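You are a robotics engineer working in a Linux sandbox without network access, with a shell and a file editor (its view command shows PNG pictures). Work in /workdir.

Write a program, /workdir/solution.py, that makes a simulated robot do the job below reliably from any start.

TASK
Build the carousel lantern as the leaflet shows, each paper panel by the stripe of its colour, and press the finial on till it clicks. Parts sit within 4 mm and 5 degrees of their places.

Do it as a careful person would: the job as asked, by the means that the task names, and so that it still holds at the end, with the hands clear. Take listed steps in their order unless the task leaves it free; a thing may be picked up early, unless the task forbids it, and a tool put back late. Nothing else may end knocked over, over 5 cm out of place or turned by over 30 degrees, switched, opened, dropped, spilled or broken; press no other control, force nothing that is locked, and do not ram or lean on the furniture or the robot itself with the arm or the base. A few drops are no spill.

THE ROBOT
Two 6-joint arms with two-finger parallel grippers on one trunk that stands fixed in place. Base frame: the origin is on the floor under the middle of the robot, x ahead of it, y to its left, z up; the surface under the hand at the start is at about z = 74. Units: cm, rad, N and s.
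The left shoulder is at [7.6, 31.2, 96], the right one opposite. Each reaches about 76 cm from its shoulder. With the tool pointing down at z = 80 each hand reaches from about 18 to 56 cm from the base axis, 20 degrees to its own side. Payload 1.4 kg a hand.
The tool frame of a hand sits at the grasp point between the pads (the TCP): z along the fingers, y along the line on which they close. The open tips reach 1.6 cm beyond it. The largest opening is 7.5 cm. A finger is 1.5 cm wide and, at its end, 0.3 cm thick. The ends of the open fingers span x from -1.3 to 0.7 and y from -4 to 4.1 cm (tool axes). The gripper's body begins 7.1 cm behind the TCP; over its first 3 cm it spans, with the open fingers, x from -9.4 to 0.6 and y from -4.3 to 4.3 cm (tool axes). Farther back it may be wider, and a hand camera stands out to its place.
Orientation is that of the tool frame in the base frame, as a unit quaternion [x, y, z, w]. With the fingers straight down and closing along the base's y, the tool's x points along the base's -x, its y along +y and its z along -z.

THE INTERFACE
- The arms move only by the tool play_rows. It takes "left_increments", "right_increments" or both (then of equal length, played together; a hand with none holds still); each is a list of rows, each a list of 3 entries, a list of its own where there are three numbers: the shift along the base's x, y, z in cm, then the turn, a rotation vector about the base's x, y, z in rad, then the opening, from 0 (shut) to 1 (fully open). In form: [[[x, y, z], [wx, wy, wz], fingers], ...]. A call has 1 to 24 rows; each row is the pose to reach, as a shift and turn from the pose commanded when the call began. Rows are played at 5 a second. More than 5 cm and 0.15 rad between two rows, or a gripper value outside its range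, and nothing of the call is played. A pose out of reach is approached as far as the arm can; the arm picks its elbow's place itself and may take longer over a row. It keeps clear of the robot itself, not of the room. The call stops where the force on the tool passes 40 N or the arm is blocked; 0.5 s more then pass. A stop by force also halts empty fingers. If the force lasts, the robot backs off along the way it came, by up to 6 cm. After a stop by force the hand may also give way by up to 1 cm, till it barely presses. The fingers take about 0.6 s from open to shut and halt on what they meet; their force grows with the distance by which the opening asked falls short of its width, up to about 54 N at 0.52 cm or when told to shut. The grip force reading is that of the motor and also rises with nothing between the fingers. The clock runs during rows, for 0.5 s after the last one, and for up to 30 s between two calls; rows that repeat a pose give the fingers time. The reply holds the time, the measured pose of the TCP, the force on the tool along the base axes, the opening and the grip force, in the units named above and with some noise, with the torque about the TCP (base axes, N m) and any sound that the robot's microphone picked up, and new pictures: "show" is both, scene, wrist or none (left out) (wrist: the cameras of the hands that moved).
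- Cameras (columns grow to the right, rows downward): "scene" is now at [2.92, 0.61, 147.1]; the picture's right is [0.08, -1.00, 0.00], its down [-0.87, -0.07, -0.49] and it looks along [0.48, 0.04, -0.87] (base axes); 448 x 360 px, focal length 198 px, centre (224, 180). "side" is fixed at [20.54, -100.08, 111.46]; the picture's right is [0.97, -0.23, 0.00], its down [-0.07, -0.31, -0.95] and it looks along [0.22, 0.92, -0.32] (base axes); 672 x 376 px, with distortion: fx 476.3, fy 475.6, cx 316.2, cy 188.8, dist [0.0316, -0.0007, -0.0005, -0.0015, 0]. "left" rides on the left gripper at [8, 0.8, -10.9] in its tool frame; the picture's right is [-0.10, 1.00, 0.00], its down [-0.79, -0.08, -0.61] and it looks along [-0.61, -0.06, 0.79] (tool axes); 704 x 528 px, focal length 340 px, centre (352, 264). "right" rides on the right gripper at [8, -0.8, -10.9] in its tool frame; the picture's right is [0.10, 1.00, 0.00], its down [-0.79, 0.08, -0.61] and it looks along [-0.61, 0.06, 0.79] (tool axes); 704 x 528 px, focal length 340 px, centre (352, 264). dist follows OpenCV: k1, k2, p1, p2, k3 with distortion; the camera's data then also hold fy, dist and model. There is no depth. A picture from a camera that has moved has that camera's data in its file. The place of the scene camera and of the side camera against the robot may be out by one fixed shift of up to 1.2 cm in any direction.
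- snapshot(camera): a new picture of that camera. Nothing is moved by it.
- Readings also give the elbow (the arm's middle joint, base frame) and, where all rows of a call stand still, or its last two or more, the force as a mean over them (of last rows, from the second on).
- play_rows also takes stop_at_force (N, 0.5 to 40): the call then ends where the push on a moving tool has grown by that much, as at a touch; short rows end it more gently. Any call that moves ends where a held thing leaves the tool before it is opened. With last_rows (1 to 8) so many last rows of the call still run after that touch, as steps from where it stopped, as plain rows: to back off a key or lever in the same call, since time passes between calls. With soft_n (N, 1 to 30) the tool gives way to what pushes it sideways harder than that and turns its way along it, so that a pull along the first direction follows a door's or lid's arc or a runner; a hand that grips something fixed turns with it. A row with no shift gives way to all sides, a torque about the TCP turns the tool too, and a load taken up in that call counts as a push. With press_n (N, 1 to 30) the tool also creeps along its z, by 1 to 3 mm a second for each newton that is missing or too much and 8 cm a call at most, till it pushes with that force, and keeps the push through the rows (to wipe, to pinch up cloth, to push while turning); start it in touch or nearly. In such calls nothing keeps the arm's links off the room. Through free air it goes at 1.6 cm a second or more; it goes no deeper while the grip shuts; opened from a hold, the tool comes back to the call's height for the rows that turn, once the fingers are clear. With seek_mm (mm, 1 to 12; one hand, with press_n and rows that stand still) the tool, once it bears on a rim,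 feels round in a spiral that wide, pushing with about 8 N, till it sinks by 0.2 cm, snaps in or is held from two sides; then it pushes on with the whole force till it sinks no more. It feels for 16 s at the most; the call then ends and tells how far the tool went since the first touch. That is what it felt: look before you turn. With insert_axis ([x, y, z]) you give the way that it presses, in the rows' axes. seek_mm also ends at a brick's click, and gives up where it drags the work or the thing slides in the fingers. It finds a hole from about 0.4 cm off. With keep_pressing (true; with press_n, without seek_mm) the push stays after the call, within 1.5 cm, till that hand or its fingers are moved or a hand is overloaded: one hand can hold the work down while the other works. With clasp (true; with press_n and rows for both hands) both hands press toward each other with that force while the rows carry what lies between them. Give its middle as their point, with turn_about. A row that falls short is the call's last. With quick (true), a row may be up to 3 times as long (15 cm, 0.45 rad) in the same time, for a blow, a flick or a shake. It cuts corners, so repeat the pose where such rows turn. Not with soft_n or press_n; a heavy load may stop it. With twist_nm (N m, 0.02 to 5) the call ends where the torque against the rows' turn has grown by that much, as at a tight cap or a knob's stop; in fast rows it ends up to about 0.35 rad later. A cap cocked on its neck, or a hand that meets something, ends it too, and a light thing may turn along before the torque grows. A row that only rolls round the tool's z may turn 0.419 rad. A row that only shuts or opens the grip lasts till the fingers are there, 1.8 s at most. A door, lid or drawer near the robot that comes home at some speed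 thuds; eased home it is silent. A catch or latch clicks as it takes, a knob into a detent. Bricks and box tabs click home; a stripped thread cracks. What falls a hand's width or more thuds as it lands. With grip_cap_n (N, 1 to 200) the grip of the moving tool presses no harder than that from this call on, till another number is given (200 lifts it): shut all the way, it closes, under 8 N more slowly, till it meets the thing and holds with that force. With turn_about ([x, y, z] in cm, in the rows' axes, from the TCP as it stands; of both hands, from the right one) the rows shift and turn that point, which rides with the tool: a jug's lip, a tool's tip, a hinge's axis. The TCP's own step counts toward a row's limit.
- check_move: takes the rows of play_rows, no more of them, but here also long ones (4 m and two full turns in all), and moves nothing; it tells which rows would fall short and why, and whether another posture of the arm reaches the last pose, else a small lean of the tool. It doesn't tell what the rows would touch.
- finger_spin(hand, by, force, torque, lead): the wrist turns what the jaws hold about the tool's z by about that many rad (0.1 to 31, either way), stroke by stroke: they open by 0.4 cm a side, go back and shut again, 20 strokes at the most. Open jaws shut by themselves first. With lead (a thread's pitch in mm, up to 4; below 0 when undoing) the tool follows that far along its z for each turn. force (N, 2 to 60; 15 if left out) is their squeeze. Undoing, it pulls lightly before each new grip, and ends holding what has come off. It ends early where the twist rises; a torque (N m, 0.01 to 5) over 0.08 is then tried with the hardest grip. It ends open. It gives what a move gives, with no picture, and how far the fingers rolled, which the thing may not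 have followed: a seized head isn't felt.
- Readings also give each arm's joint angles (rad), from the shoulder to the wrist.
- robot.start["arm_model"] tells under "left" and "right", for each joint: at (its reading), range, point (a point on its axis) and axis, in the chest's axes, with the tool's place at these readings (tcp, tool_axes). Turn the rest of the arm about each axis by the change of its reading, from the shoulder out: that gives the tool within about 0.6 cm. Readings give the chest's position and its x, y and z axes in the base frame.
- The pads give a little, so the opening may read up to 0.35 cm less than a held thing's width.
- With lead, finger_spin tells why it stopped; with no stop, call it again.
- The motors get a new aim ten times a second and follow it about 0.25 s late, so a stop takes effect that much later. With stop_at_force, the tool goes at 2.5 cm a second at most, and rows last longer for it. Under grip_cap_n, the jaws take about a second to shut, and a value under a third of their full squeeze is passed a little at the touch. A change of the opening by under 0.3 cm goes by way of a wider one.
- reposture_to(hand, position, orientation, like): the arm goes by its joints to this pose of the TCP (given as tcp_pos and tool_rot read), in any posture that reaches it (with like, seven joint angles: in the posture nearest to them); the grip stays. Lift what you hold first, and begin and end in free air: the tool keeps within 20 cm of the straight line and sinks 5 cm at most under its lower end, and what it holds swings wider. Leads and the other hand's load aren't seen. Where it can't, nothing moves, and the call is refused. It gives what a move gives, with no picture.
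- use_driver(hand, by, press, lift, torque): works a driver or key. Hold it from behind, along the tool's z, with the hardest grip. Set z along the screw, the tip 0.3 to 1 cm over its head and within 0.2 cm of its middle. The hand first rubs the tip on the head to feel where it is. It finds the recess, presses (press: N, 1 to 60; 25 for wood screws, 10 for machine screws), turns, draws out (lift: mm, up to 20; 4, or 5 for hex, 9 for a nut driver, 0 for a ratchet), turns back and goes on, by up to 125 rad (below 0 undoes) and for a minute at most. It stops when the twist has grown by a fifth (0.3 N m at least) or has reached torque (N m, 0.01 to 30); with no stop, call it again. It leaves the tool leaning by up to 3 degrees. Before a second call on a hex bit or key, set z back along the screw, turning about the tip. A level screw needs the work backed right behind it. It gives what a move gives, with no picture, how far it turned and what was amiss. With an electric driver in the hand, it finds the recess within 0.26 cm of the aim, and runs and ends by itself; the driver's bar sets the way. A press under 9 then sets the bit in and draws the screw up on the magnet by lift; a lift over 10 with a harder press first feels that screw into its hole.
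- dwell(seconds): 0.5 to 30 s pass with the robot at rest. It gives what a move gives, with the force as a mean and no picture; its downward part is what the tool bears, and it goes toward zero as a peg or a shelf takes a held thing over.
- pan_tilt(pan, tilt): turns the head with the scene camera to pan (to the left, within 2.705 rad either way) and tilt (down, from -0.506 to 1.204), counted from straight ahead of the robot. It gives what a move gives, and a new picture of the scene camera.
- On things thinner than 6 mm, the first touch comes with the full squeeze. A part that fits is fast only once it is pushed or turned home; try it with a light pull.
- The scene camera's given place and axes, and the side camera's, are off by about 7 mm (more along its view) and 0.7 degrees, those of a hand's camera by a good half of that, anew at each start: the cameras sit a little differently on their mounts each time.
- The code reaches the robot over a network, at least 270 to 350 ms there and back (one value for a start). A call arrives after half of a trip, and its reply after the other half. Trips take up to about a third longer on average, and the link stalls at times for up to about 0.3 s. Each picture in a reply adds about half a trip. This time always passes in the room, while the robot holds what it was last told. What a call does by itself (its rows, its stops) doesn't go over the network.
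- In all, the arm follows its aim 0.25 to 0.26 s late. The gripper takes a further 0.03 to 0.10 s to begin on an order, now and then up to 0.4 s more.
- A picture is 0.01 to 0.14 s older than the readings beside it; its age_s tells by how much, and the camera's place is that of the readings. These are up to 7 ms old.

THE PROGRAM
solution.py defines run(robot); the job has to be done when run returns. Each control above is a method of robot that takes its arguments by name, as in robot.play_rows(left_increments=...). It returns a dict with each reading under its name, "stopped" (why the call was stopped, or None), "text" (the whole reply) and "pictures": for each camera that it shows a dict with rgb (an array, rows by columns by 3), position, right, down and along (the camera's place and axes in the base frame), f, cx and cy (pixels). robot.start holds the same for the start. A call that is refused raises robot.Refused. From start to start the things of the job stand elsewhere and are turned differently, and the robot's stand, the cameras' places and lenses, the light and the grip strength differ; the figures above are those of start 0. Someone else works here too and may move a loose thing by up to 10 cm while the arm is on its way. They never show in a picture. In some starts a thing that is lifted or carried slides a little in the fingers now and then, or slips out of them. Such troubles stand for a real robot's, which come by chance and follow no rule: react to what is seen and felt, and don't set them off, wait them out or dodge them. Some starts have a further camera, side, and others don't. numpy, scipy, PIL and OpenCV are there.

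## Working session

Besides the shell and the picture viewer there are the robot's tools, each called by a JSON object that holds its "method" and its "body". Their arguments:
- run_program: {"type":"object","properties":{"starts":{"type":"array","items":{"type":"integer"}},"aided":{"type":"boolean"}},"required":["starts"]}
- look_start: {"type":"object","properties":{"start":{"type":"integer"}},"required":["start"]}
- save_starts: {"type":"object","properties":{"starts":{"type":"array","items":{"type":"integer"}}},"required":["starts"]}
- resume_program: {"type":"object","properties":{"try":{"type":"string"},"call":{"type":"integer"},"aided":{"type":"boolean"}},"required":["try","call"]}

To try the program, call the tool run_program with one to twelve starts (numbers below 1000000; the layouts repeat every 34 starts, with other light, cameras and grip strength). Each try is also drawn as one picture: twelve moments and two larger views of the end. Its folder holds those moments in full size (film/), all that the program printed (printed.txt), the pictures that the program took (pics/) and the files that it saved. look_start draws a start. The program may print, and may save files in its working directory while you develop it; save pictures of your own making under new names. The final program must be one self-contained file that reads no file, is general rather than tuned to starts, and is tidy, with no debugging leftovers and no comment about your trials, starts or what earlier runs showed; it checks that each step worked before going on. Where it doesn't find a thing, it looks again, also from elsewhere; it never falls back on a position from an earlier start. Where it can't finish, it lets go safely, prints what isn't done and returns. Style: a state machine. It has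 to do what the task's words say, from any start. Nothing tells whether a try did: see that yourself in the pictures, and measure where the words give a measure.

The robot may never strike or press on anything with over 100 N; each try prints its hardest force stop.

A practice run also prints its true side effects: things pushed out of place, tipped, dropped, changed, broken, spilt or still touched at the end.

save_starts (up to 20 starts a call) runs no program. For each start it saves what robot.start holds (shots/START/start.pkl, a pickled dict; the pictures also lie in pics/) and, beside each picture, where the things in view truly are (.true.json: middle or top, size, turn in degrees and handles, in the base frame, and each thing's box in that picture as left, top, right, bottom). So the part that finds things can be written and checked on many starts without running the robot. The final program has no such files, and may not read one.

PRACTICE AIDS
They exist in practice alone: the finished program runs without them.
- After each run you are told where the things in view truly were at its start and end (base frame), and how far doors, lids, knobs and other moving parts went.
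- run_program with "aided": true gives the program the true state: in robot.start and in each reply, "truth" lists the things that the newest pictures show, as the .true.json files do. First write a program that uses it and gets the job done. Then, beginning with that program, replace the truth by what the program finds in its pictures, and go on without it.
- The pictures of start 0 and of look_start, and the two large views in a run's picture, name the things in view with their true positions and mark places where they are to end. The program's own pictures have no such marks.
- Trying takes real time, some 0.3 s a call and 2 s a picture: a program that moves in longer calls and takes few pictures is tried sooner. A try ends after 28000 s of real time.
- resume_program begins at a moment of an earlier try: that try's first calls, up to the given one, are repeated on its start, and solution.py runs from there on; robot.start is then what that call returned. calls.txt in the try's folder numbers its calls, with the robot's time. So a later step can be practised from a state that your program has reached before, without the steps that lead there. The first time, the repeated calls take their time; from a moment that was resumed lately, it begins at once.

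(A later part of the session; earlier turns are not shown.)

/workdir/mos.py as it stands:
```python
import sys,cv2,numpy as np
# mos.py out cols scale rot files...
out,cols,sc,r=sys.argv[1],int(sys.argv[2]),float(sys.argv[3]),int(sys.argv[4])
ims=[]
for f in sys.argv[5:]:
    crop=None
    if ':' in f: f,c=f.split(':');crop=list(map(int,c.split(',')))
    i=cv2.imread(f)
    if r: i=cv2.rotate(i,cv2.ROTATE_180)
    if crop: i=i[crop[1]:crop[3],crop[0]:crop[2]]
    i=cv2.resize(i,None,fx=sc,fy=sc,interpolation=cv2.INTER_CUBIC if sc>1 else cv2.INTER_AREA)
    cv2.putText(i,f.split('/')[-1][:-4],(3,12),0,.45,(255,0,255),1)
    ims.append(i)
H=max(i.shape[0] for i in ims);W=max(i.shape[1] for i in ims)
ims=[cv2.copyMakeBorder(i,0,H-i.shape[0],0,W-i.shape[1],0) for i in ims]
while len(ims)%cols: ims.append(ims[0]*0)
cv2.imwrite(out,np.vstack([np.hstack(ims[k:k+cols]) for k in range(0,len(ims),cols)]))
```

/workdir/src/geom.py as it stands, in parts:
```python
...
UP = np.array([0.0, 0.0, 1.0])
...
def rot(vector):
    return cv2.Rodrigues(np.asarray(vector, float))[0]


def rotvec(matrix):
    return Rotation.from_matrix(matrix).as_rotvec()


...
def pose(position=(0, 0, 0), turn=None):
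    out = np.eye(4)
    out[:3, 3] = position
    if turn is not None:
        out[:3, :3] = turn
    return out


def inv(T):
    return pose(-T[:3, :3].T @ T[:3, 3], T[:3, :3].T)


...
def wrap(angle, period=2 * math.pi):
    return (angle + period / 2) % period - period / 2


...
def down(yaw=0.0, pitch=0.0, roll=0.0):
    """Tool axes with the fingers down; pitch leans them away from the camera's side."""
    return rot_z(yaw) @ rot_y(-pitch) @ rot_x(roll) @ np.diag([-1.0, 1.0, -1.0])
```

View /workdir/v/a.png

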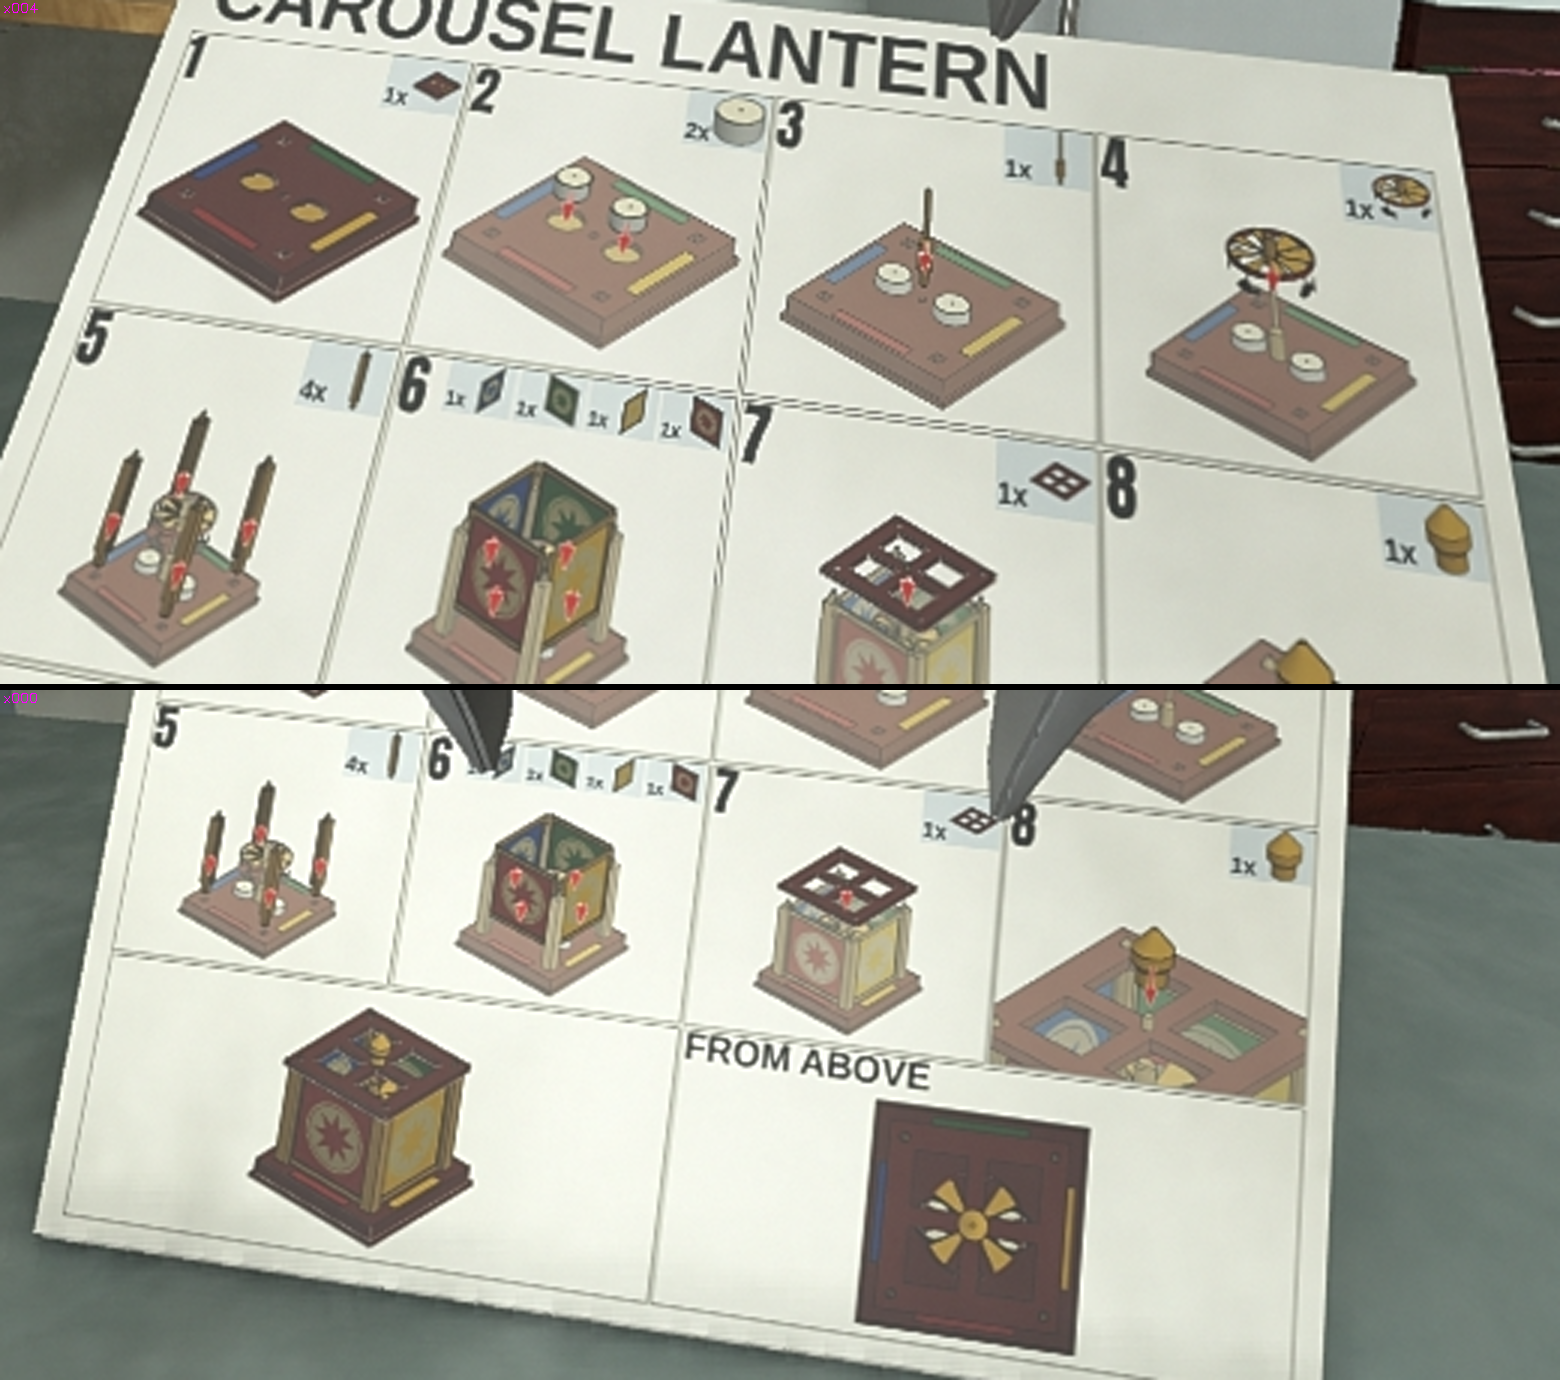

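View /workdir/v/b.png

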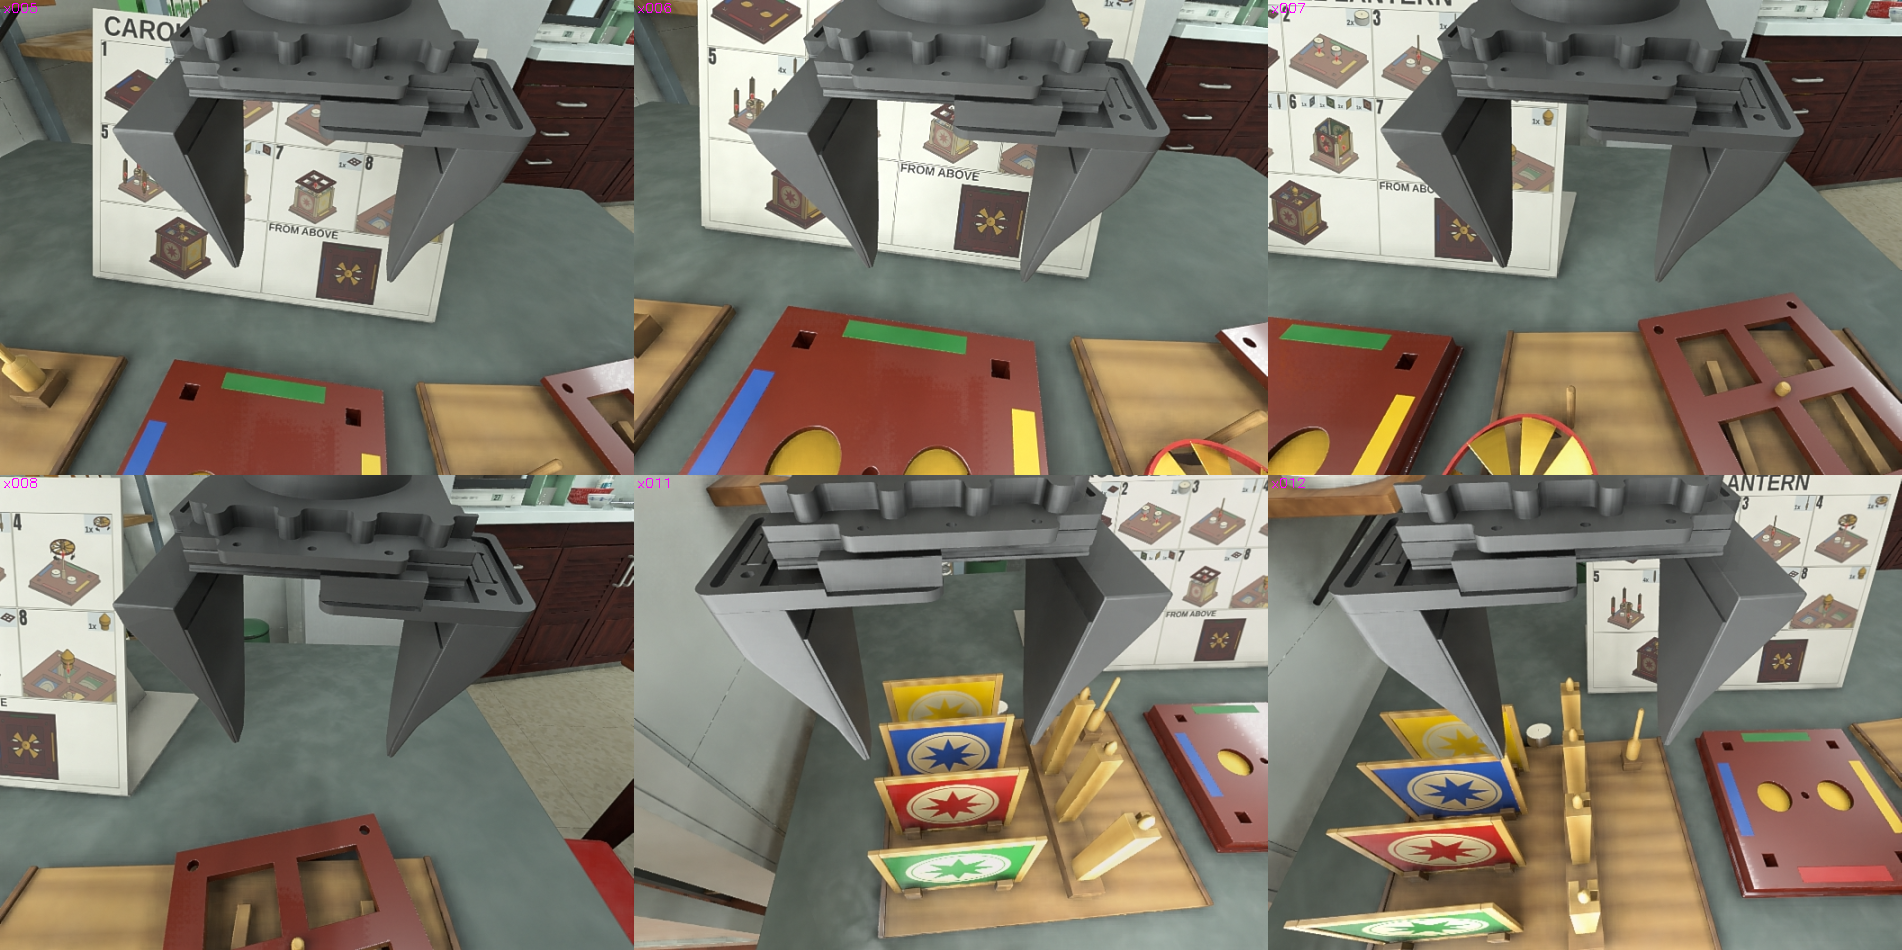

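```bash
cd /workdir; cat > src/kin.py <<'E'


# ---------------------------------------------------------------- arm kinematics
# Joints, alike for both arms: heading, shoulder, elbow, wrist pitch, wrist swing, roll.

HANDS = ("left", "right")
SIDE = {"left": 1.0, "right": -1.0}
UPPER_ARM, FOREARM, FOREARM_BEND = 26.4, math.hypot(24.5, 6.0), math.atan2(6.0, 24.5)
WRIST_LINK = 7.395
TCP_FROM_WRIST = np.array([4.4, 0.0, 16.63])
JOINT_LOW = np.array([-2.5, -1.535, 0.24, -1.535, -1.535, -2.059])
JOINT_HIGH = np.array([2.5, 2.059, 3.054, 1.535, 1.535, 2.059])
FLIP = np.diag([-1.0, 1.0, -1.0])


def other(hand):
    return "left" if hand == "right" else "right"


def shoulder(hand):
    return np.array([6.0, 30.0 * SIDE[hand], 96.0])


def joints_from_reading(hand, angles):
    s = SIDE[hand]
    return np.array([-s * angles[0], angles[1], angles[3], angles[4],
                     s * (angles[5] - math.pi / 2), s * angles[6]])


def chain(hand, q):
    """The tool's pose, and a point on and the direction of each joint's axis."""
    ch, sh = math.cos(q[0]), math.sin(q[0])
    ahead, across = np.array([ch, sh, 0.0]), np.array([-sh, ch, 0.0])
    p0 = shoulder(hand)
    p1 = p0 + 2.0 * ahead
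    p2 = p1 + UPPER_ARM * (math.sin(q[1]) * ahead + math.cos(q[1]) * UP)
    a = q[1] + q[2] - FOREARM_BEND
    p3 = p2 + FOREARM * (math.sin(a) * ahead + math.cos(a) * UP)
    a = q[1] + q[2] + q[3] - math.pi
    swing_axis = math.cos(a) * ahead - math.sin(a) * UP
    link = math.sin(a) * ahead + math.cos(a) * UP
    p4 = p3 - WRIST_LINK * link
    c, s = math.cos(q[4]), math.sin(q[4])
    side, back = c * across + s * link, c * link - s * across
    c, s = math.cos(q[5]), math.sin(q[5])
    R = np.array([-c * swing_axis - s * side, c * side - s * swing_axis, -back]).T
    return (pose(p4 + R @ TCP_FROM_WRIST, R), np.array([p0, p1, p2, p3, p4, p4]),
            np.array([UP, across, across, across, swing_axis, back]))


def forward(hand, q):
    return chain(hand, q)[0]


def jacobian(hand, q):
    T, points, axes = chain(hand, q)
    return np.vstack([np.cross(axes, T[:3, 3] - points).T, axes.T])


def inverse(hand, T):
    """The elbow-up joints for a tool pose, or None beyond the arm's length."""
    R = T[:3, :3]
    w = T[:3, 3] - R @ TCP_FROM_WRIST - shoulder(hand)
    heading = math.atan2(w[1], w[0])
    ch, sh = math.cos(heading), math.sin(heading)
    M = np.array([[ch, sh, 0.0], [-sh, ch, 0.0], [0.0, 0.0, 1.0]]) @ R @ FLIP
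    pitch = math.atan2(M[0, 2], M[2, 2])
    swing = -math.asin(min(1.0, max(-1.0, M[1, 2])))
    roll = math.atan2(M[1, 0], M[1, 1])
    r = math.hypot(w[0], w[1]) - 2.0 + WRIST_LINK * math.sin(pitch)
    z = w[2] + WRIST_LINK * math.cos(pitch)
    c = (r * r + z * z - UPPER_ARM ** 2 - FOREARM ** 2) / (2 * UPPER_ARM * FOREARM)
    if abs(c) >= 1.0:
        return None
    bend = math.acos(c)
    lift = math.atan2(r, z) - math.atan2(FOREARM * math.sin(bend), UPPER_ARM + FOREARM * c)
    elbow = bend + FOREARM_BEND
    return np.array([heading, lift, elbow, wrap(pitch + math.pi - lift - elbow), swing, roll])


def joint_margin(q):
    """How far (rad) the nearest joint is from its end; negative when out of reach."""
    if q is None:
        return -1.0
    room = np.minimum(q - JOINT_LOW, JOINT_HIGH - q)
    room[2] = min(0.5 * (q[2] - JOINT_LOW[2] - 0.15), JOINT_HIGH[2] - q[2])
    return float(room.min())


def camera_mount(hand):
    """The nominal pose of a hand's camera in its tool frame."""
    s = SIDE[hand]
    R = np.array([[-0.0997 * s, 0.995, 0.0], [-0.789, -0.079 * s, -0.609], [-0.606, -0.0607 * s, 0.793]]).T
    return pose([8.0, 0.8 * s, -10.9], Rotation.from_matrix(R).as_matrix())
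E
cat > chk.py <<'E'
exec(open('src/geom.py').read()+open('src/kin.py').read())
import pickle
np.set_printoptions(precision=4,suppress=True,linewidth=160)
M={h:[] for h in HANDS}
for s in range(34):
    st=pickle.load(open(f'shots/{s}/start.pkl','rb'))
    for h in HANDS:
        q=joints_from_reading(h,st[h+'_joint angles']);T=pose(st[h+'_tcp_pos'],Rotation.from_quat(st[h+'_tool_rot']).as_matrix())
        p=st['pictures'][h];C=pose(p['position'],np.array([p['right'],p['down'],p['along']]).T)
        q0=joints_from_reading(h,st['arm_model'][h]['at'])
        F=forward(h,q)
        M[h].append(np.r_[(inv(T)@C)[:3].ravel()])
        if s<4: print(h,F[:3,3]-T[:3,3],inverse(h,T)-q, inverse(h,C@inv(camera_mount(h)))-q,q0-q)
for h in HANDS: print(np.mean(M[h],0).reshape(3,4),np.std(M[h],0))
E
python3 chk.py
```

```text
left [-0.0049  0.0076 -0.0369] [-0.0004 -0.0013 -0.0002  0.0001  0.0004  0.0014] [ 0.0029  0.0002 -0.0058  0.0021 -0.0029  0.0004] [ 0.0005 -0.0014  0.      0.0001 -0.0007  0.0006]
right [ 0.0023 -0.0251  0.0004] [ 0.0009 -0.0007  0.0007 -0.0013 -0.0006 -0.0009] [ 0.0003 -0.0015  0.0001 -0.0026 -0.0019 -0.0024] [ 0.0005  0.0004 -0.0009 -0.0004 -0.0001  0.    ]
left [-0.0106 -0.0089  0.0018] [ 0.0005 -0.0011  0.0009 -0.0016 -0.0009 -0.0006] [ 0.0003 -0.0029 -0.0023  0.0016 -0.0031  0.0024] [ 0.0006 -0.0003 -0.0008  0.0003 -0.0004 -0.0006]
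right [-0.0139  0.0088  0.0124] [-0.001   0.001  -0.0006  0.0006  0.0008 -0.0001] [ 0.0001 -0.0006 -0.     -0.0016 -0.0025 -0.0019] [ 0.0003  0.0004 -0.0002 -0.     -0.     -0.0003]
left [ 0.002   0.0017 -0.0157] [ 0.0003 -0.0014  0.0006 -0.0005 -0.0007 -0.0013] [-0.0022 -0.002  -0.0024  0.0024 -0.004   0.0052] [ 0.0004 -0.0005  0.0001  0.0006 -0.0001 -0.0004]
right [ 0.008   0.0048 -0.0283] [ 0.0002 -0.0011  0.0002  0.0003 -0.0007 -0.0012] [ 0.0008 -0.0031  0.0013 -0.0017 -0.0023 -0.002 ] [ 0.0002 -0.0007 -0.0005  0.0007  0.0002  0.0003]
left [-0.0232  0.0236  0.046 ] [-0.0016 -0.0001  0.002  -0.0019  0.0007  0.0006] [-0.003  -0.0018 -0.0003  0.0014 -0.0027  0.0038] [-0.0004  0.0003  0.0009 -0.0005 -0.0013 -0.0005]
right [-0.0149  0.0362  0.0144] [-0.0015  0.0005  0.0002  0.0008  0.0007 -0.0005] [-0.0013 -0.0005 -0.0003  0.0001 -0.0004 -0.0019] [-0.0005  0.0006 -0.0008  0.001   0.0001 -0.0001]
[[ -0.0973  -0.7871  -0.6091   8.0012]
 [  0.9953  -0.077   -0.0594   0.7763]
 [ -0.0002  -0.612    0.7909 -10.9567]] [0.0011 0.0007 0.0009 0.0693 0.0001 0.0011 0.0012 0.0641 0.0013 0.0008 0.0007 0.0239]
[[  0.0977  -0.7871  -0.6091   8.0092]
 [  0.9952   0.077    0.06    -0.7869]
 [ -0.0003  -0.6121   0.7908 -10.8841]] [0.0011 0.0008 0.001  0.0193 0.0001 0.0011 0.001  0.0161 0.001  0.001  0.0008 0.0158]
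```

```bash
cd /workdir; python3 - <<'E'
s=open('src/kin.py').read()
s=s.replace("[[-0.0997 * s, 0.995, 0.0], [-0.789, -0.079 * s, -0.609], [-0.606, -0.0607 * s, 0.793]]","[[-0.0975 * s, 0.9952, 0.0], [-0.7871, -0.077 * s, -0.612], [-0.6091, -0.0597 * s, 0.7908]]").replace("0.8 * s, -10.9]","0.78 * s, -10.9]")
open('src/kin.py','w').write(s)
E
cat > src/explore_lib.py <<'E'

import pickle
np.set_printoptions(precision=2,suppress=True,linewidth=160)
def viewpose(h,P,d,az,el,beta,roll=0):
    az,el,beta=map(math.radians,(az,el,beta))
    v=np.array([math.sin(el)*math.cos(az),math.sin(el)*math.sin(az),-math.cos(el)])
    R=down(az,el-beta,math.radians(roll))
    return pose(np.array(P)-d*v-R@camera_mount(h)[:3,3],R)
class Ex:
    def __init__(s, robot):
        s.r=robot; s.last=robot.start; s.cmd={h:s.meas(h) for h in ('left','right')}; s.grip={'left':1.0,'right':1.0}; s.n=0; s.log=[]; s.calls=[]
    def meas(s,h):
        return pose(s.last[h+'_tcp_pos'],Rotation.from_quat(s.last[h+'_tool_rot']).as_matrix())
    def play(s,h,Ts,hold=1,**kw):
        Ts=list(Ts)+[Ts[-1]]*hold
        for k in range(0,len(Ts),24):
            C=s.cmd[h]
            rows=[[list(T[:3,3]-C[:3,3]),list(rotvec(T[:3,:3]@C[:3,:3].T)),s.grip[h]] for T in Ts[k:k+24]]
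            s.last=s.r.play_rows(**{h+'_increments':rows},**kw)
            s.cmd[h]=Ts[k:k+24][-1]
            s.calls.append(dict(h=h,Ts=Ts[k:k+24],read={k:v for k,v in s.last.items() if k not in('pictures','truth')}))
            extra=[l for l in s.last['text'].split('\n') if not l.startswith(('left_','right_','chest','head','t:','right joints','left joints'))]
            if len(extra)>1 or s.last['stopped']: print('NOTE',extra,s.last['stopped'])
        M=s.meas(h)
        print(h,'cmd',s.cmd[h][:3,3],'err',M[:3,3]-s.cmd[h][:3,3],'qerr',1000*(joints_from_reading(h,s.last[h+'_joint angles'])-inverse(h,s.cmd[h])),'F',s.last[h+'_contact_force'],'t',s.last['t'],'op',s.last[h+'_opening'])
        return s.last
    def move(s,h,T,grip=None,step=3.0,hold=1,line=False,**kw):
        if grip is not None: s.grip[h]=grip
        q1=inverse(h,T)
        if joint_margin(q1)<0.01: print('UNREACHABLE',T[:3,3],q1); return None
        C=s.cmd[h]; q0=inverse(h,C)
        n=1
        while True:
            if line:
                d=T[:3,3]-C[:3,3]; w=rotvec(T[:3,:3]@C[:3,:3].T)
                Ts=[pose(C[:3,3]+d*i/n,rot(w*i/n)@C[:3,:3]) for i in range(n+1)]
            else: Ts=[forward(h,q0+(q1-q0)*i/n) for i in range(n+1)]
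            if all(np.linalg.norm(a[:3,3]-b[:3,3])<=step and np.linalg.norm(rotvec(a[:3,:3]@b[:3,:3].T))<.14 for a,b in zip(Ts,Ts[1:])): break
            n+=1
        return s.play(h,Ts[1:],hold,**kw)
    def snap(s,c,tag=''):
        o=s.r.snapshot(camera=c)
        s.log.append(dict(tag=tag,cam=c,cmd=dict(s.cmd),call=len(s.calls),pic={k:v for k,v in o['pictures'][c].items() if k!='rgb'},read={k:v for k,v in s.last.items() if k!='pictures'},truth=o.get('truth')))
        cv2.imwrite('x%03d.png'%s.n,o['pictures'][c]['rgb'][:,:,::-1]); print('  pic',s.n,c,tag); s.n+=1
        s.save()
        return o
    def save(s): pickle.dump((s.log,s.calls),open('log.pkl','wb'))
    def view(s,h,P,d,az,el,beta,tag='',roll=0):
        if s.move(h,viewpose(h,P,d,az,el,beta,roll)) is not None: s.snap(h,tag)
E
cat > src/ex2.py <<'E'

def run(robot):
    e=Ex(robot)
    B=[43.1,-11.4,76.8]
    for d,az,el,b in [(24,0,30,22),(20,20,35,20),(20,-30,35,20),(22,70,35,20),(18,20,55,22),(15,0,40,15)]:
        e.view('right',B,d,az,el,b,'base')
    e.view('right',[36,-18,76.8],12,0,45,12,'socket')
    e.view('right',[43,-11.4,76.8],11,10,50,12,'hole')
    e.move('right',pose([42,-25,97],down(0,.4)))
    for d,az,el,b in [(14,0,45,15),(17,0,25,18)]:
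        e.view('right',[41.1,-29.6,78],d,az,el,b,'carousel')
    for d,az,el,b in [(20,-20,35,20),(18,-10,55,20)]:
        e.view('right',[48.9,-48,77],d,az,el,b,'frame')
    e.view('right',[27.7,-20.6,76],14,20,40,15,'finial')
    e.move('right',pose([42,-10,103],down(0.5,.7)))
    for d,az,el,b in [(10,70,65,15),(16,90,70,25)]:
        e.view('right',[32.8,15.5,90],d,az,el,b,'post')
    e.move('right',pose([45,-20,101],down(0,.5)))
    for d,az,el,b in [(10,-30,55,15),(12,-80,50,15),(12,0,35,12)]:
        e.view('left',[32.8,15.5,90],d,az,el,b,'post')
    e.view('left',[33,28,84],17,0,55,18,'panel')
    e.move('left',pose([45,10,103],down(-.5,.7)))
    e.move('right',pose([30,-50,101],down(0,.3)))
    for d,az,el,b in [(30,-50,50,22),(26,-30,55,22),(26,-80,45,22)]:
        e.view('left',B,d,az,el,b,'base')
    # one hand seen from the other
    e.move('left',pose([45,15,103],down(0,.6)))
    e.view('right',[38,15,112],30,85,90,18,'gripper')
    e.move('left',pose([45,15,103],down(0,.6)),grip=0,hold=4); e.snap('right','gripper shut'); e.snap('left','gripper shut')
    e.move('left',pose([38,15,101],down(-1.4,.2)),grip=1,hold=4); e.snap('right','gripper front')
    e.snap('side')
E
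cat src/geom.py src/kin.py src/explore_lib.py src/ex2.py > solution.py
cat > dry.py <<'E'
import pickle,sys,os,numpy as np
src=open('solution.py').read()
g={};exec(src,g)
st=pickle.load(open(f'shots/{sys.argv[1]}/start.pkl','rb'))
os.makedirs('/tmp/dry',exist_ok=True);os.chdir('/tmp/dry')
class R:
    start=st
    def play_rows(s,**k): return st
    def snapshot(s,camera): return st
g['run'](R())
E
python3 dry.py 0 | cut -c1-50 | grep -v pic
```

```text
right cmd [ 40.54 -10.62  87.9 ] err [-9.03  0.39 
right cmd [ 41.97 -10.98  84.73] err [-10.46   0.7
right cmd [ 42.69 -10.26  84.73] err [-11.18   0.0
right cmd [ 41.66 -13.08  86.36] err [-10.15   2.8
right cmd [ 40.86 -11.38  82.34] err [-9.35  1.15 
right cmd [ 45.32 -10.62  81.79] err [-13.81   0.3
right cmd [ 40.16 -17.22  80.5 ] err [-8.65  6.99 
right cmd [47.38 -9.84 80.21] err [-15.87  -0.39  
right cmd [ 42. -25.  97.] err [-10.49  14.77  -0.
right cmd [ 43.58 -28.82  82.46] err [-12.07  18.5
right cmd [ 43.18 -28.82  83.56] err [-11.67  18.5
right cmd [ 48.3  -46.95  84.93] err [-16.79  36.7
right cmd [ 47.13 -46.9   82.98] err [-15.62  36.6
right cmd [ 30.12 -18.89  80.23] err [ 1.39  8.66 
right cmd [ 42. -10. 103.] err [-10.49  -0.23  -6.
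right cmd [33.58 19.93 93.35] err [ -2.07 -30.16  
right cmd [32.02 13.83 93.42] err [ -0.51 -24.06  
right cmd [ 45. -20. 101.] err [-13.49   9.77  -4.
left cmd [36.69 12.35 92.53] err [-11.01  34.76   
left cmd [32.66 11.81 93.37] err [-6.98 35.3   3.2
left cmd [37.54 14.72 92.92] err [-11.86  32.39   
left cmd [32.02 27.22 89.86] err [-6.34 19.89  6.7
left cmd [ 45.  10. 103.] err [-19.32  37.11  -6.4
right cmd [ 30. -50. 101.] err [ 1.51 39.77 -4.06]
left cmd [35.56 -3.63 90.22] err [-9.88 50.74  6.3
left cmd [35.22 -7.75 86.93] err [-9.54 54.86  9.6
left cmd [41.16 -4.88 88.28] err [-15.48  51.99   
left cmd [ 45.  15. 103.] err [-19.32  32.11  -6.4
right cmd [ 35.73  -2.03 116.24] err [ -4.22  -8.2
left cmd [ 45.  15. 103.] err [-19.32  32.11  -6.4
left cmd [ 38.  15. 101.] err [-12.32  32.11  -4.4
```

{"method": "run_program", "body": {"starts": [0], "aided": true}}

```text
start 0: the program ran to its end; ended at 99 s after 58 calls; force stops 0; side effects: none; picture: runs/004_start0/film.png
truly, at the start (base frame, cm): lantern base middle [43.1, -11.4, 75.4], turned -94.0 degrees; grooved post middle [32.8, 15.5, 83.0], turned -90.0 degrees; grooved post middle [38.6, 15.5, 83.0], turned -90.0 degrees; grooved post middle [44.4, 15.5, 83.0], turned -90.0 degrees; grooved post middle [50.2, 15.5, 83.0], turned -90.0 degrees; green paper panel middle [33.0, 28.0, 81.2], turned -90.0 degrees; red paper panel middle [38.8, 28.0, 81.2], turned -90.0 degrees; blue paper panel middle [44.6, 28.0, 81.2], turned -90.0 degrees; yellow paper panel middle [50.4, 28.0, 81.2], turned -90.0 degrees; tea light middle [55.3, 20.2, 75.3], turned -96.0 degrees; tea light middle [24.0, 23.3, 74.9], turned 148.0 degrees; bamboo spindle middle [50.2, 8.0, 80.4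], turned -90.0 degrees; carp carousel middle [41.1, -29.6, 77.6], turned -97.0 degrees; top frame middle [48.9, -48.0, 76.6], turned 105.0 degrees; lotus finial middle [27.7, -20.6, 76.0], turned 179.0 degrees; bamboo board middle [41.5, 19.5, 75.6], turned -90.0 degrees
truly, at the end (base frame, cm): lantern base middle [41.6, -3.5, 75.4], turned -100.0 degrees; grooved post middle [33.3, 20.7, 83.0], turned -95.0 degrees; grooved post middle [39.1, 20.2, 83.0], turned -96.0 degrees; grooved post middle [44.9, 19.7, 83.0], turned -95.0 degrees; grooved post middle [50.6, 19.2, 83.0], turned -95.0 degrees; green paper panel middle [34.7, 32.9, 81.2], turned -95.0 degrees; red paper panel middle [40.1, 32.4, 81.2], turned -95.0 degrees; blue paper panel middle [46.2, 31.9, 81.2], turned -95.0 degrees; yellow paper panel middle [51.9, 31.5, 81.2], turned -95.0 degrees; tea light middle [56.2, 21.8, 75.3], turned -125.0 degrees; tea light middle [24.0, 23.3, 74.9], turned 148.0 degrees; bamboo spindle middle [50.0, 11.7, 80.4], turned -95.0 degrees; carp carousel middle [29.6, -15.9, 77.6], turned -100.0 degrees; top frame middle [32.8, -34.4, 76.6], turned 92.0 degrees; lotus finial middle [24.4, -9.6, 76.0], turned 12.0 degrees; bamboo board middle [42.4, 23.9, 75.6], turned -95.0 degrees
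5.64 -10.39] F [-1.4, -2.3, -2.1] t 42.0 op 7.52
right cmd [33.58 19.93 93.35] err [-0.12 -0.86  0.07] qerr [ -3.59 -20.79  18.37  21.7  -10.97  -6.78] F [-4.1, -7.1, -1.1] t 45.6 op 7.52
  pic 13 right post
right cmd [32.02 13.83 93.42] err [ 0.51  0.51 -0.71] qerr [  3.01  26.01 -10.66 -25.77 -18.17 -18.86] F [3.2, 6.4, 0.2] t 47.8 op 7.52
  pic 14 right post
right cmd [ 45. -20. 101.] err [-0.08  0.36 -1.39] qerr [  4.86  23.29  17.44 -11.75  14.28  10.43] F [-0.6, -0.6, -3.6] t 52.4 op 7.52
left cmd [36.69 12.35 92.53] err [ 0.12  0.12 -0.42] qerr [  8.37  23.33 -16.24  17.45  -9.36  -8.29] F [4.6, -1.7, 0.4] t 56.5 op 7.5
  pic 15 left post
left cmd [32.66 11.81 93.37] err [-0.11  0.17 -0.09] qerr [ -4.98 -12.    13.97 -10.43  18.56  14.22] F [-4.9, 0.6, -2.8] t 59.4 op 7.5
  pic 16 left post
left cmd [37.54 14.72 92.92] err [-0.14  0.12 -0.01] qerr [  8.62 -17.6   23.65 -20.18 -16.5  -17.34] F [-2.8, 2.5, -1.2] t 63.2 op 7.5
  pic 17 left post
left cmd [32.02 27.22 89.86] err [ 1.03 -1.03  1.15] qerr [ -6.6   -3.76 -24.38 -16.5  -35.71  20.8 ] F [2.7, -5.1, 4.5] t 65.7 op 7.5
  pic 18 left panel
left cmd [ 45.  10. 103.] err [0.04 0.34 0.29] qerr [  4.59 -17.94  15.86 -13.76  11.44  12.03] F [-4.8, 3.5, -3.2] t 69.3 op 7.5
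right cmd [ 30. -50. 101.] err [ 0.39 -0.4  -0.23] qerr [  6.57  23.27 -17.6   -3.76 -15.95 -10.07] F [3.1, -1.9, 1.7] t 73.1 op 7.52
left cmd [35.56 -3.63 90.22] err [0.15 0.22 1.01] qerr [  6.48 -22.15  -7.48  17.6    0.03   5.24] F [0.5, 0.2, 2.1] t 75.8 op 7.5
  pic 19 left base
left cmd [35.22 -7.75 86.93] err [-0.15  0.2   0.6 ] qerr [  6.63 -17.4    1.16  16.68 -20.9  -12.53] F [-0.8, 3.0, 1.3] t 77.9 op 7.5
  pic 20 left base
left cmd [41.16 -4.88 88.28] err [-0.09  0.03  0.58] qerr [ -4.32 -28.    30.77 -24.25  15.19  17.29] F [-7.4, 6.5, -1.2] t 80.9 op 7.5
  pic 21 left base
left cmd [ 45.  15. 103.] err [ 0.37 -0.8  -0.07] qerr [ -9.11  18.14 -17.45  -8.7  -13.18 -10.51] F [5.0, -2.9, 1.4] t 84.6 op 7.5
right cmd [ 35.73  -2.03 116.24] err [ 0.42 -0.08 -1.54] qerr [  0.16  16.17  19.95   3.47 -19.85  -0.34] F [1.9, -0.3, -1.1] t 89.7 op 7.52
  pic 22 right gripper
left cmd [ 45.  15. 103.] err [ 0.28 -0.71 -0.19] qerr [ -9.11  16.14 -12.45  -8.7  -11.18  -5.51] F [4.9, -2.2, 2.3] t 92.7 op 0.0
  pic 23 right gripper shut
  pic 24 left gripper shut
left cmd [ 38.  15. 101.] err [0.01 0.4  0.13] qerr [  7.36 -12.45  11.87  -6.8    5.18   7.01] F [-4.5, 4.0, -2.7] t 97.6 op 7.51
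  pic 25 right gripper front
  pic 26 side
```

```bash
cd /workdir; R=runs/004_start0; head -32 $R/printed.txt | grep -v pic | cut -c1-170; python3 - <<'E'
import pickle
log,calls=pickle.load(open('runs/004_start0/log.pkl','rb'))
for i,l in enumerate(log):
    T=l['truth']
    T=T['things'] if isinstance(T,dict) else T
    print(i,l['tag'],[(t['name'][:9],t['centre'][:2],t['yaw']) for t in T if t['name'][:7] in('lantern','carp ca','bamboo ') and 'spin' not in t['name']])
E
```

```text
right cmd [ 40.54 -10.62  87.9 ] err [-0.57  0.22  0.38] qerr [  6.82 -16.01   9.5   11.48   8.99  -8.85] F [-4.5, -1.6, 0.1] t 1.9 op 7.51
right cmd [ 41.97 -10.98  84.73] err [-0.18  0.17 -0.11] qerr [  7.43  12.31 -15.03  19.56  -7.72 -14.12] F [3.0, 2.7, 1.1] t 4.1 op 7.51
right cmd [ 42.69 -10.26  84.73] err [-0.22  0.19  0.41] qerr [  1.37 -26.63  24.46 -18.7   14.92  11.63] F [-5.2, -3.2, 0.2] t 7.1 op 7.51
right cmd [ 41.66 -13.08  86.36] err [-0.2  -0.03 -0.73] qerr [  6.89  25.    -8.75   7.46 -13.18 -17.3 ] F [6.0, 3.6, -0.4] t 11.2 op 7.51
right cmd [ 40.86 -11.38  82.34] err [-0.17 -0.31 -0.76] qerr [ -8.57  24.01 -12.36  19.61  11.57  17.49] F [4.7, 1.3, -1.9] t 14.2 op 7.51
right cmd [ 45.32 -10.62  81.79] err [0.   0.33 0.48] qerr [  1.33 -18.31  11.86 -14.95  13.28  15.93] F [-6.0, -3.3, 1.4] t 16.3 op 7.51
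right cmd [ 40.16 -17.22  80.5 ] err [-0.27  0.29 -0.63] qerr [  4.27  26.78 -16.69  20.99   9.59  -8.65] F [4.2, 2.0, -2.3] t 18.7 op 7.51
right cmd [47.38 -9.84 80.21] err [-0.29 -0.67  0.4 ] qerr [-10.54 -25.54  23.26   4.85  -3.73  -8.65] F [-4.5, -3.9, 1.7] t 21.0 op 7.51
right cmd [ 42. -25.  97.] err [-0.13 -0.02 -0.86] qerr [  6.17   8.68  20.49 -15.69 -12.82  -6.69] F [-1.2, 0.4, -3.1] t 24.4 op 7.51
right cmd [ 43.58 -28.82  82.46] err [ 0.01 -0.02  0.58] qerr [  2.34 -15.77  -8.04  23.53  -8.38  -7.11] F [-0.1, -0.2, 1.8] t 26.7 op 7.51
right cmd [ 43.18 -28.82  83.56] err [0.23 0.   0.32] qerr [  3.15 -20.78  17.48 -23.17  -8.57  -3.38] F [-6.4, 0.6, -0.2] t 28.9 op 7.51
right cmd [ 48.3  -46.95  84.93] err [ 0.02 -0.15  0.71] qerr [  1.19 -24.64  13.34  -9.62 -10.52  -8.03] F [-7.7, 2.9, 0.4] t 31.8 op 7.51
right cmd [ 47.13 -46.9   82.98] err [-0.3   0.31 -0.85] qerr [  7.57  25.68 -17.67  32.74 -12.49 -10.55] F [5.3, -2.2, -1.0] t 34.0 op 7.51
right cmd [ 30.12 -18.89  80.23] err [ 4.96 -3.63  2.5 ] qerr [ -62.34  -24.12  -40.43  -63.38 -204.83   46.58] F [5.8, -11.1, 11.0] t 38.4 op 7.37
right cmd [ 42. -10. 103.] err [ 0.14 -0.3  -0.25] qerr [ -2.64  -2.68  13.3  -12.23 -15.64 -10.39] F [-1.4, -2.3, -2.1] t 42.0 op 7.52
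right cmd [33.58 19.93 93.35] err [-0.12 -0.86  0.07] qerr [ -3.59 -20.79  18.37  21.7  -10.97  -6.78] F [-4.1, -7.1, -1.1] t 45.6 op 7.52
right cmd [32.02 13.83 93.42] err [ 0.51  0.51 -0.71] qerr [  3.01  26.01 -10.66 -25.77 -18.17 -18.86] F [3.2, 6.4, 0.2] t 47.8 op 7.52
0 base [('lantern b', [43.1, -11.4], -94.0), ('carp caro', [41.1, -29.6], -97.0)]
1 base [('lantern b', [43.1, -11.4], -94.0), ('carp caro', [41.1, -29.6], -97.0)]
2 base [('lantern b', [43.1, -11.4], -94.0), ('carp caro', [41.1, -29.6], -97.0)]
3 base [('lantern b', [43.1, -11.4], -94.0), ('carp caro', [41.1, -29.6], -97.0)]
4 base [('lantern b', [43.1, -11.4], -94.0), ('carp caro', [41.1, -29.6], -97.0), ('bamboo bo', [42.6, -42.9], -86.0)]
5 base [('lantern b', [43.1, -11.4], -94.0), ('carp caro', [41.1, -29.6], -97.0)]
6 socket [('lantern b', [43.1, -11.4], -94.0), ('carp caro', [41.1, -29.6], -97.0), ('bamboo bo', [42.6, -42.9], -86.0)]
7 hole [('lantern b', [43.1, -11.4], -94.0), ('carp caro', [41.1, -29.6], -97.0)]
8 carousel [('lantern b', [43.1, -11.4], -94.0), ('carp caro', [41.1, -29.6], -97.0), ('bamboo bo', [42.6, -42.9], -86.0)]
9 carousel [('lantern b', [43.1, -11.4], -94.0), ('carp caro', [41.1, -29.6], -97.0), ('bamboo bo', [42.6, -42.9], -86.0)]
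10 frame [('lantern b', [43.1, -11.4], -94.0), ('carp caro', [41.1, -29.6], -97.0), ('bamboo bo', [42.6, -42.9], -86.0)]
11 frame [('lantern b', [43.1, -11.4], -94.0), ('carp caro', [41.1, -29.6], -97.0), ('bamboo bo', [42.6, -42.9], -86.0)]
12 finial [('lantern b', [41.8, -4.4], -98.0), ('carp caro', [31.2, -17.4], -98.0), ('bamboo bo', [29.9, -29.5], -98.0)]
13 post [('lantern b', [41.6, -3.5], -100.0), ('carp caro', [29.6, -15.9], -100.0), ('bamboo bo', [42.4, 23.9], -95.0)]
14 post [('lantern b', [41.6, -3.5], -100.0), ('carp caro', [29.6, -15.9], -100.0), ('bamboo bo', [42.4, 23.9], -95.0)]
15 post [('lantern b', [41.6, -3.5], -100.0), ('carp caro', [29.6, -15.9], -100.0), ('bamboo bo', [42.4, 23.9], -95.0)]
16 post [('lantern b', [41.6, -3.5], -100.0), ('carp caro', [29.6, -15.9], -100.0), ('bamboo bo', [42.4, 23.9], -95.0)]
17 post [('lantern b', [41.6, -3.5], -100.0), ('carp caro', [29.6, -15.9], -100.0), ('bamboo bo', [42.4, 23.9], -95.0)]
18 panel [('lantern b', [41.6, -3.5], -100.0), ('carp caro', [29.6, -15.9], -100.0), ('bamboo bo', [42.4, 23.9], -95.0)]
19 base [('lantern b', [41.6, -3.5], -100.0), ('carp caro', [29.6, -15.9], -100.0), ('bamboo bo', [27.8, -28.0], -100.0)]
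20 base [('lantern b', [41.6, -3.5], -100.0), ('carp caro', [29.6, -15.9], -100.0), ('bamboo bo', [27.8, -28.0], -100.0)]
21 base [('lantern b', [41.6, -3.5], -100.0), ('carp caro', [29.6, -15.9], -100.0), ('bamboo bo', [27.8, -28.0], -100.0)]
22 gripper [('lantern b', [41.6, -3.5], -100.0), ('carp caro', [29.6, -15.9], -100.0), ('bamboo bo', [42.4, 23.9], -95.0)]
23 gripper shut [('lantern b', [41.6, -3.5], -100.0), ('carp caro', [29.6, -15.9], -100.0), ('bamboo bo', [42.4, 23.9], -95.0)]
24 gripper shut [('lantern b', [41.6, -3.5], -100.0), ('carp caro', [29.6, -15.9], -100.0), ('bamboo bo', [42.4, 23.9], -95.0)]
25 gripper front [('lantern b', [41.6, -3.5], -100.0), ('carp caro', [29.6, -15.9], -100.0), ('bamboo bo', [42.4, 23.9], -95.0)]
26  [('lantern b', [41.6, -3.5], -100.0), ('carp caro', [29.6, -15.9], -100.0), ('bamboo bo', [42.4, 23.9], -95.0)]
```

View /workdir/runs/004_start0/film.png

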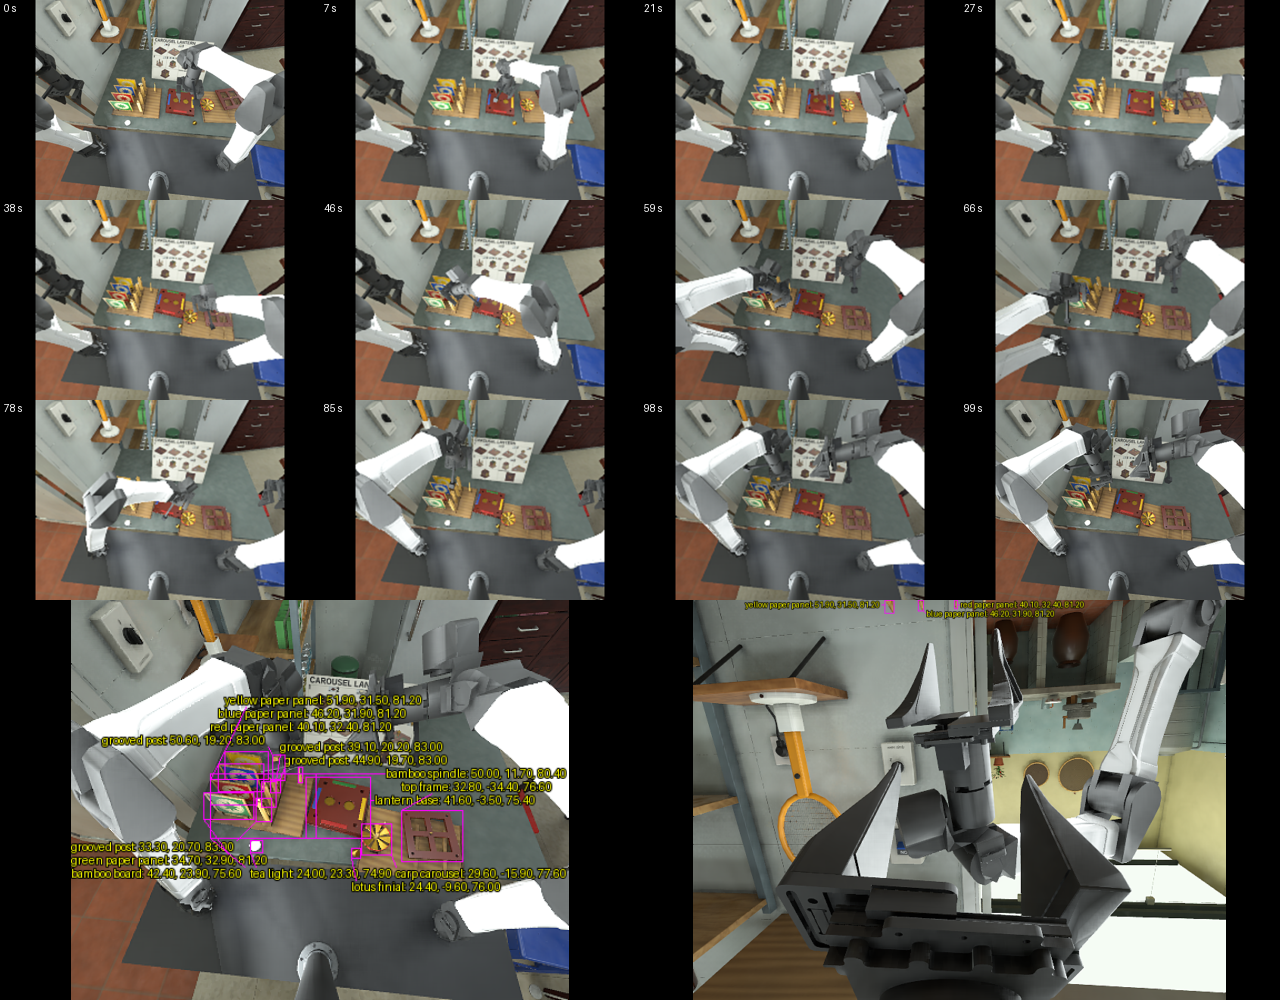

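```bash
cd /workdir; R=runs/004_start0; python3 mos.py v/a.png 3 2 1 $R/x013.png:200,250,500,528 $R/x014.png:200,250,500,528 $R/x015.png:200,250,500,528 $R/x016.png:200,250,500,528 $R/x017.png:200,250,500,528 $R/x008.png:200,250,500,528;  python3 mos.py v/b.png 2 1 1 $R/x022.png $R/x023.png $R/x024.png $R/x025.png
```

```text
(no output)
```

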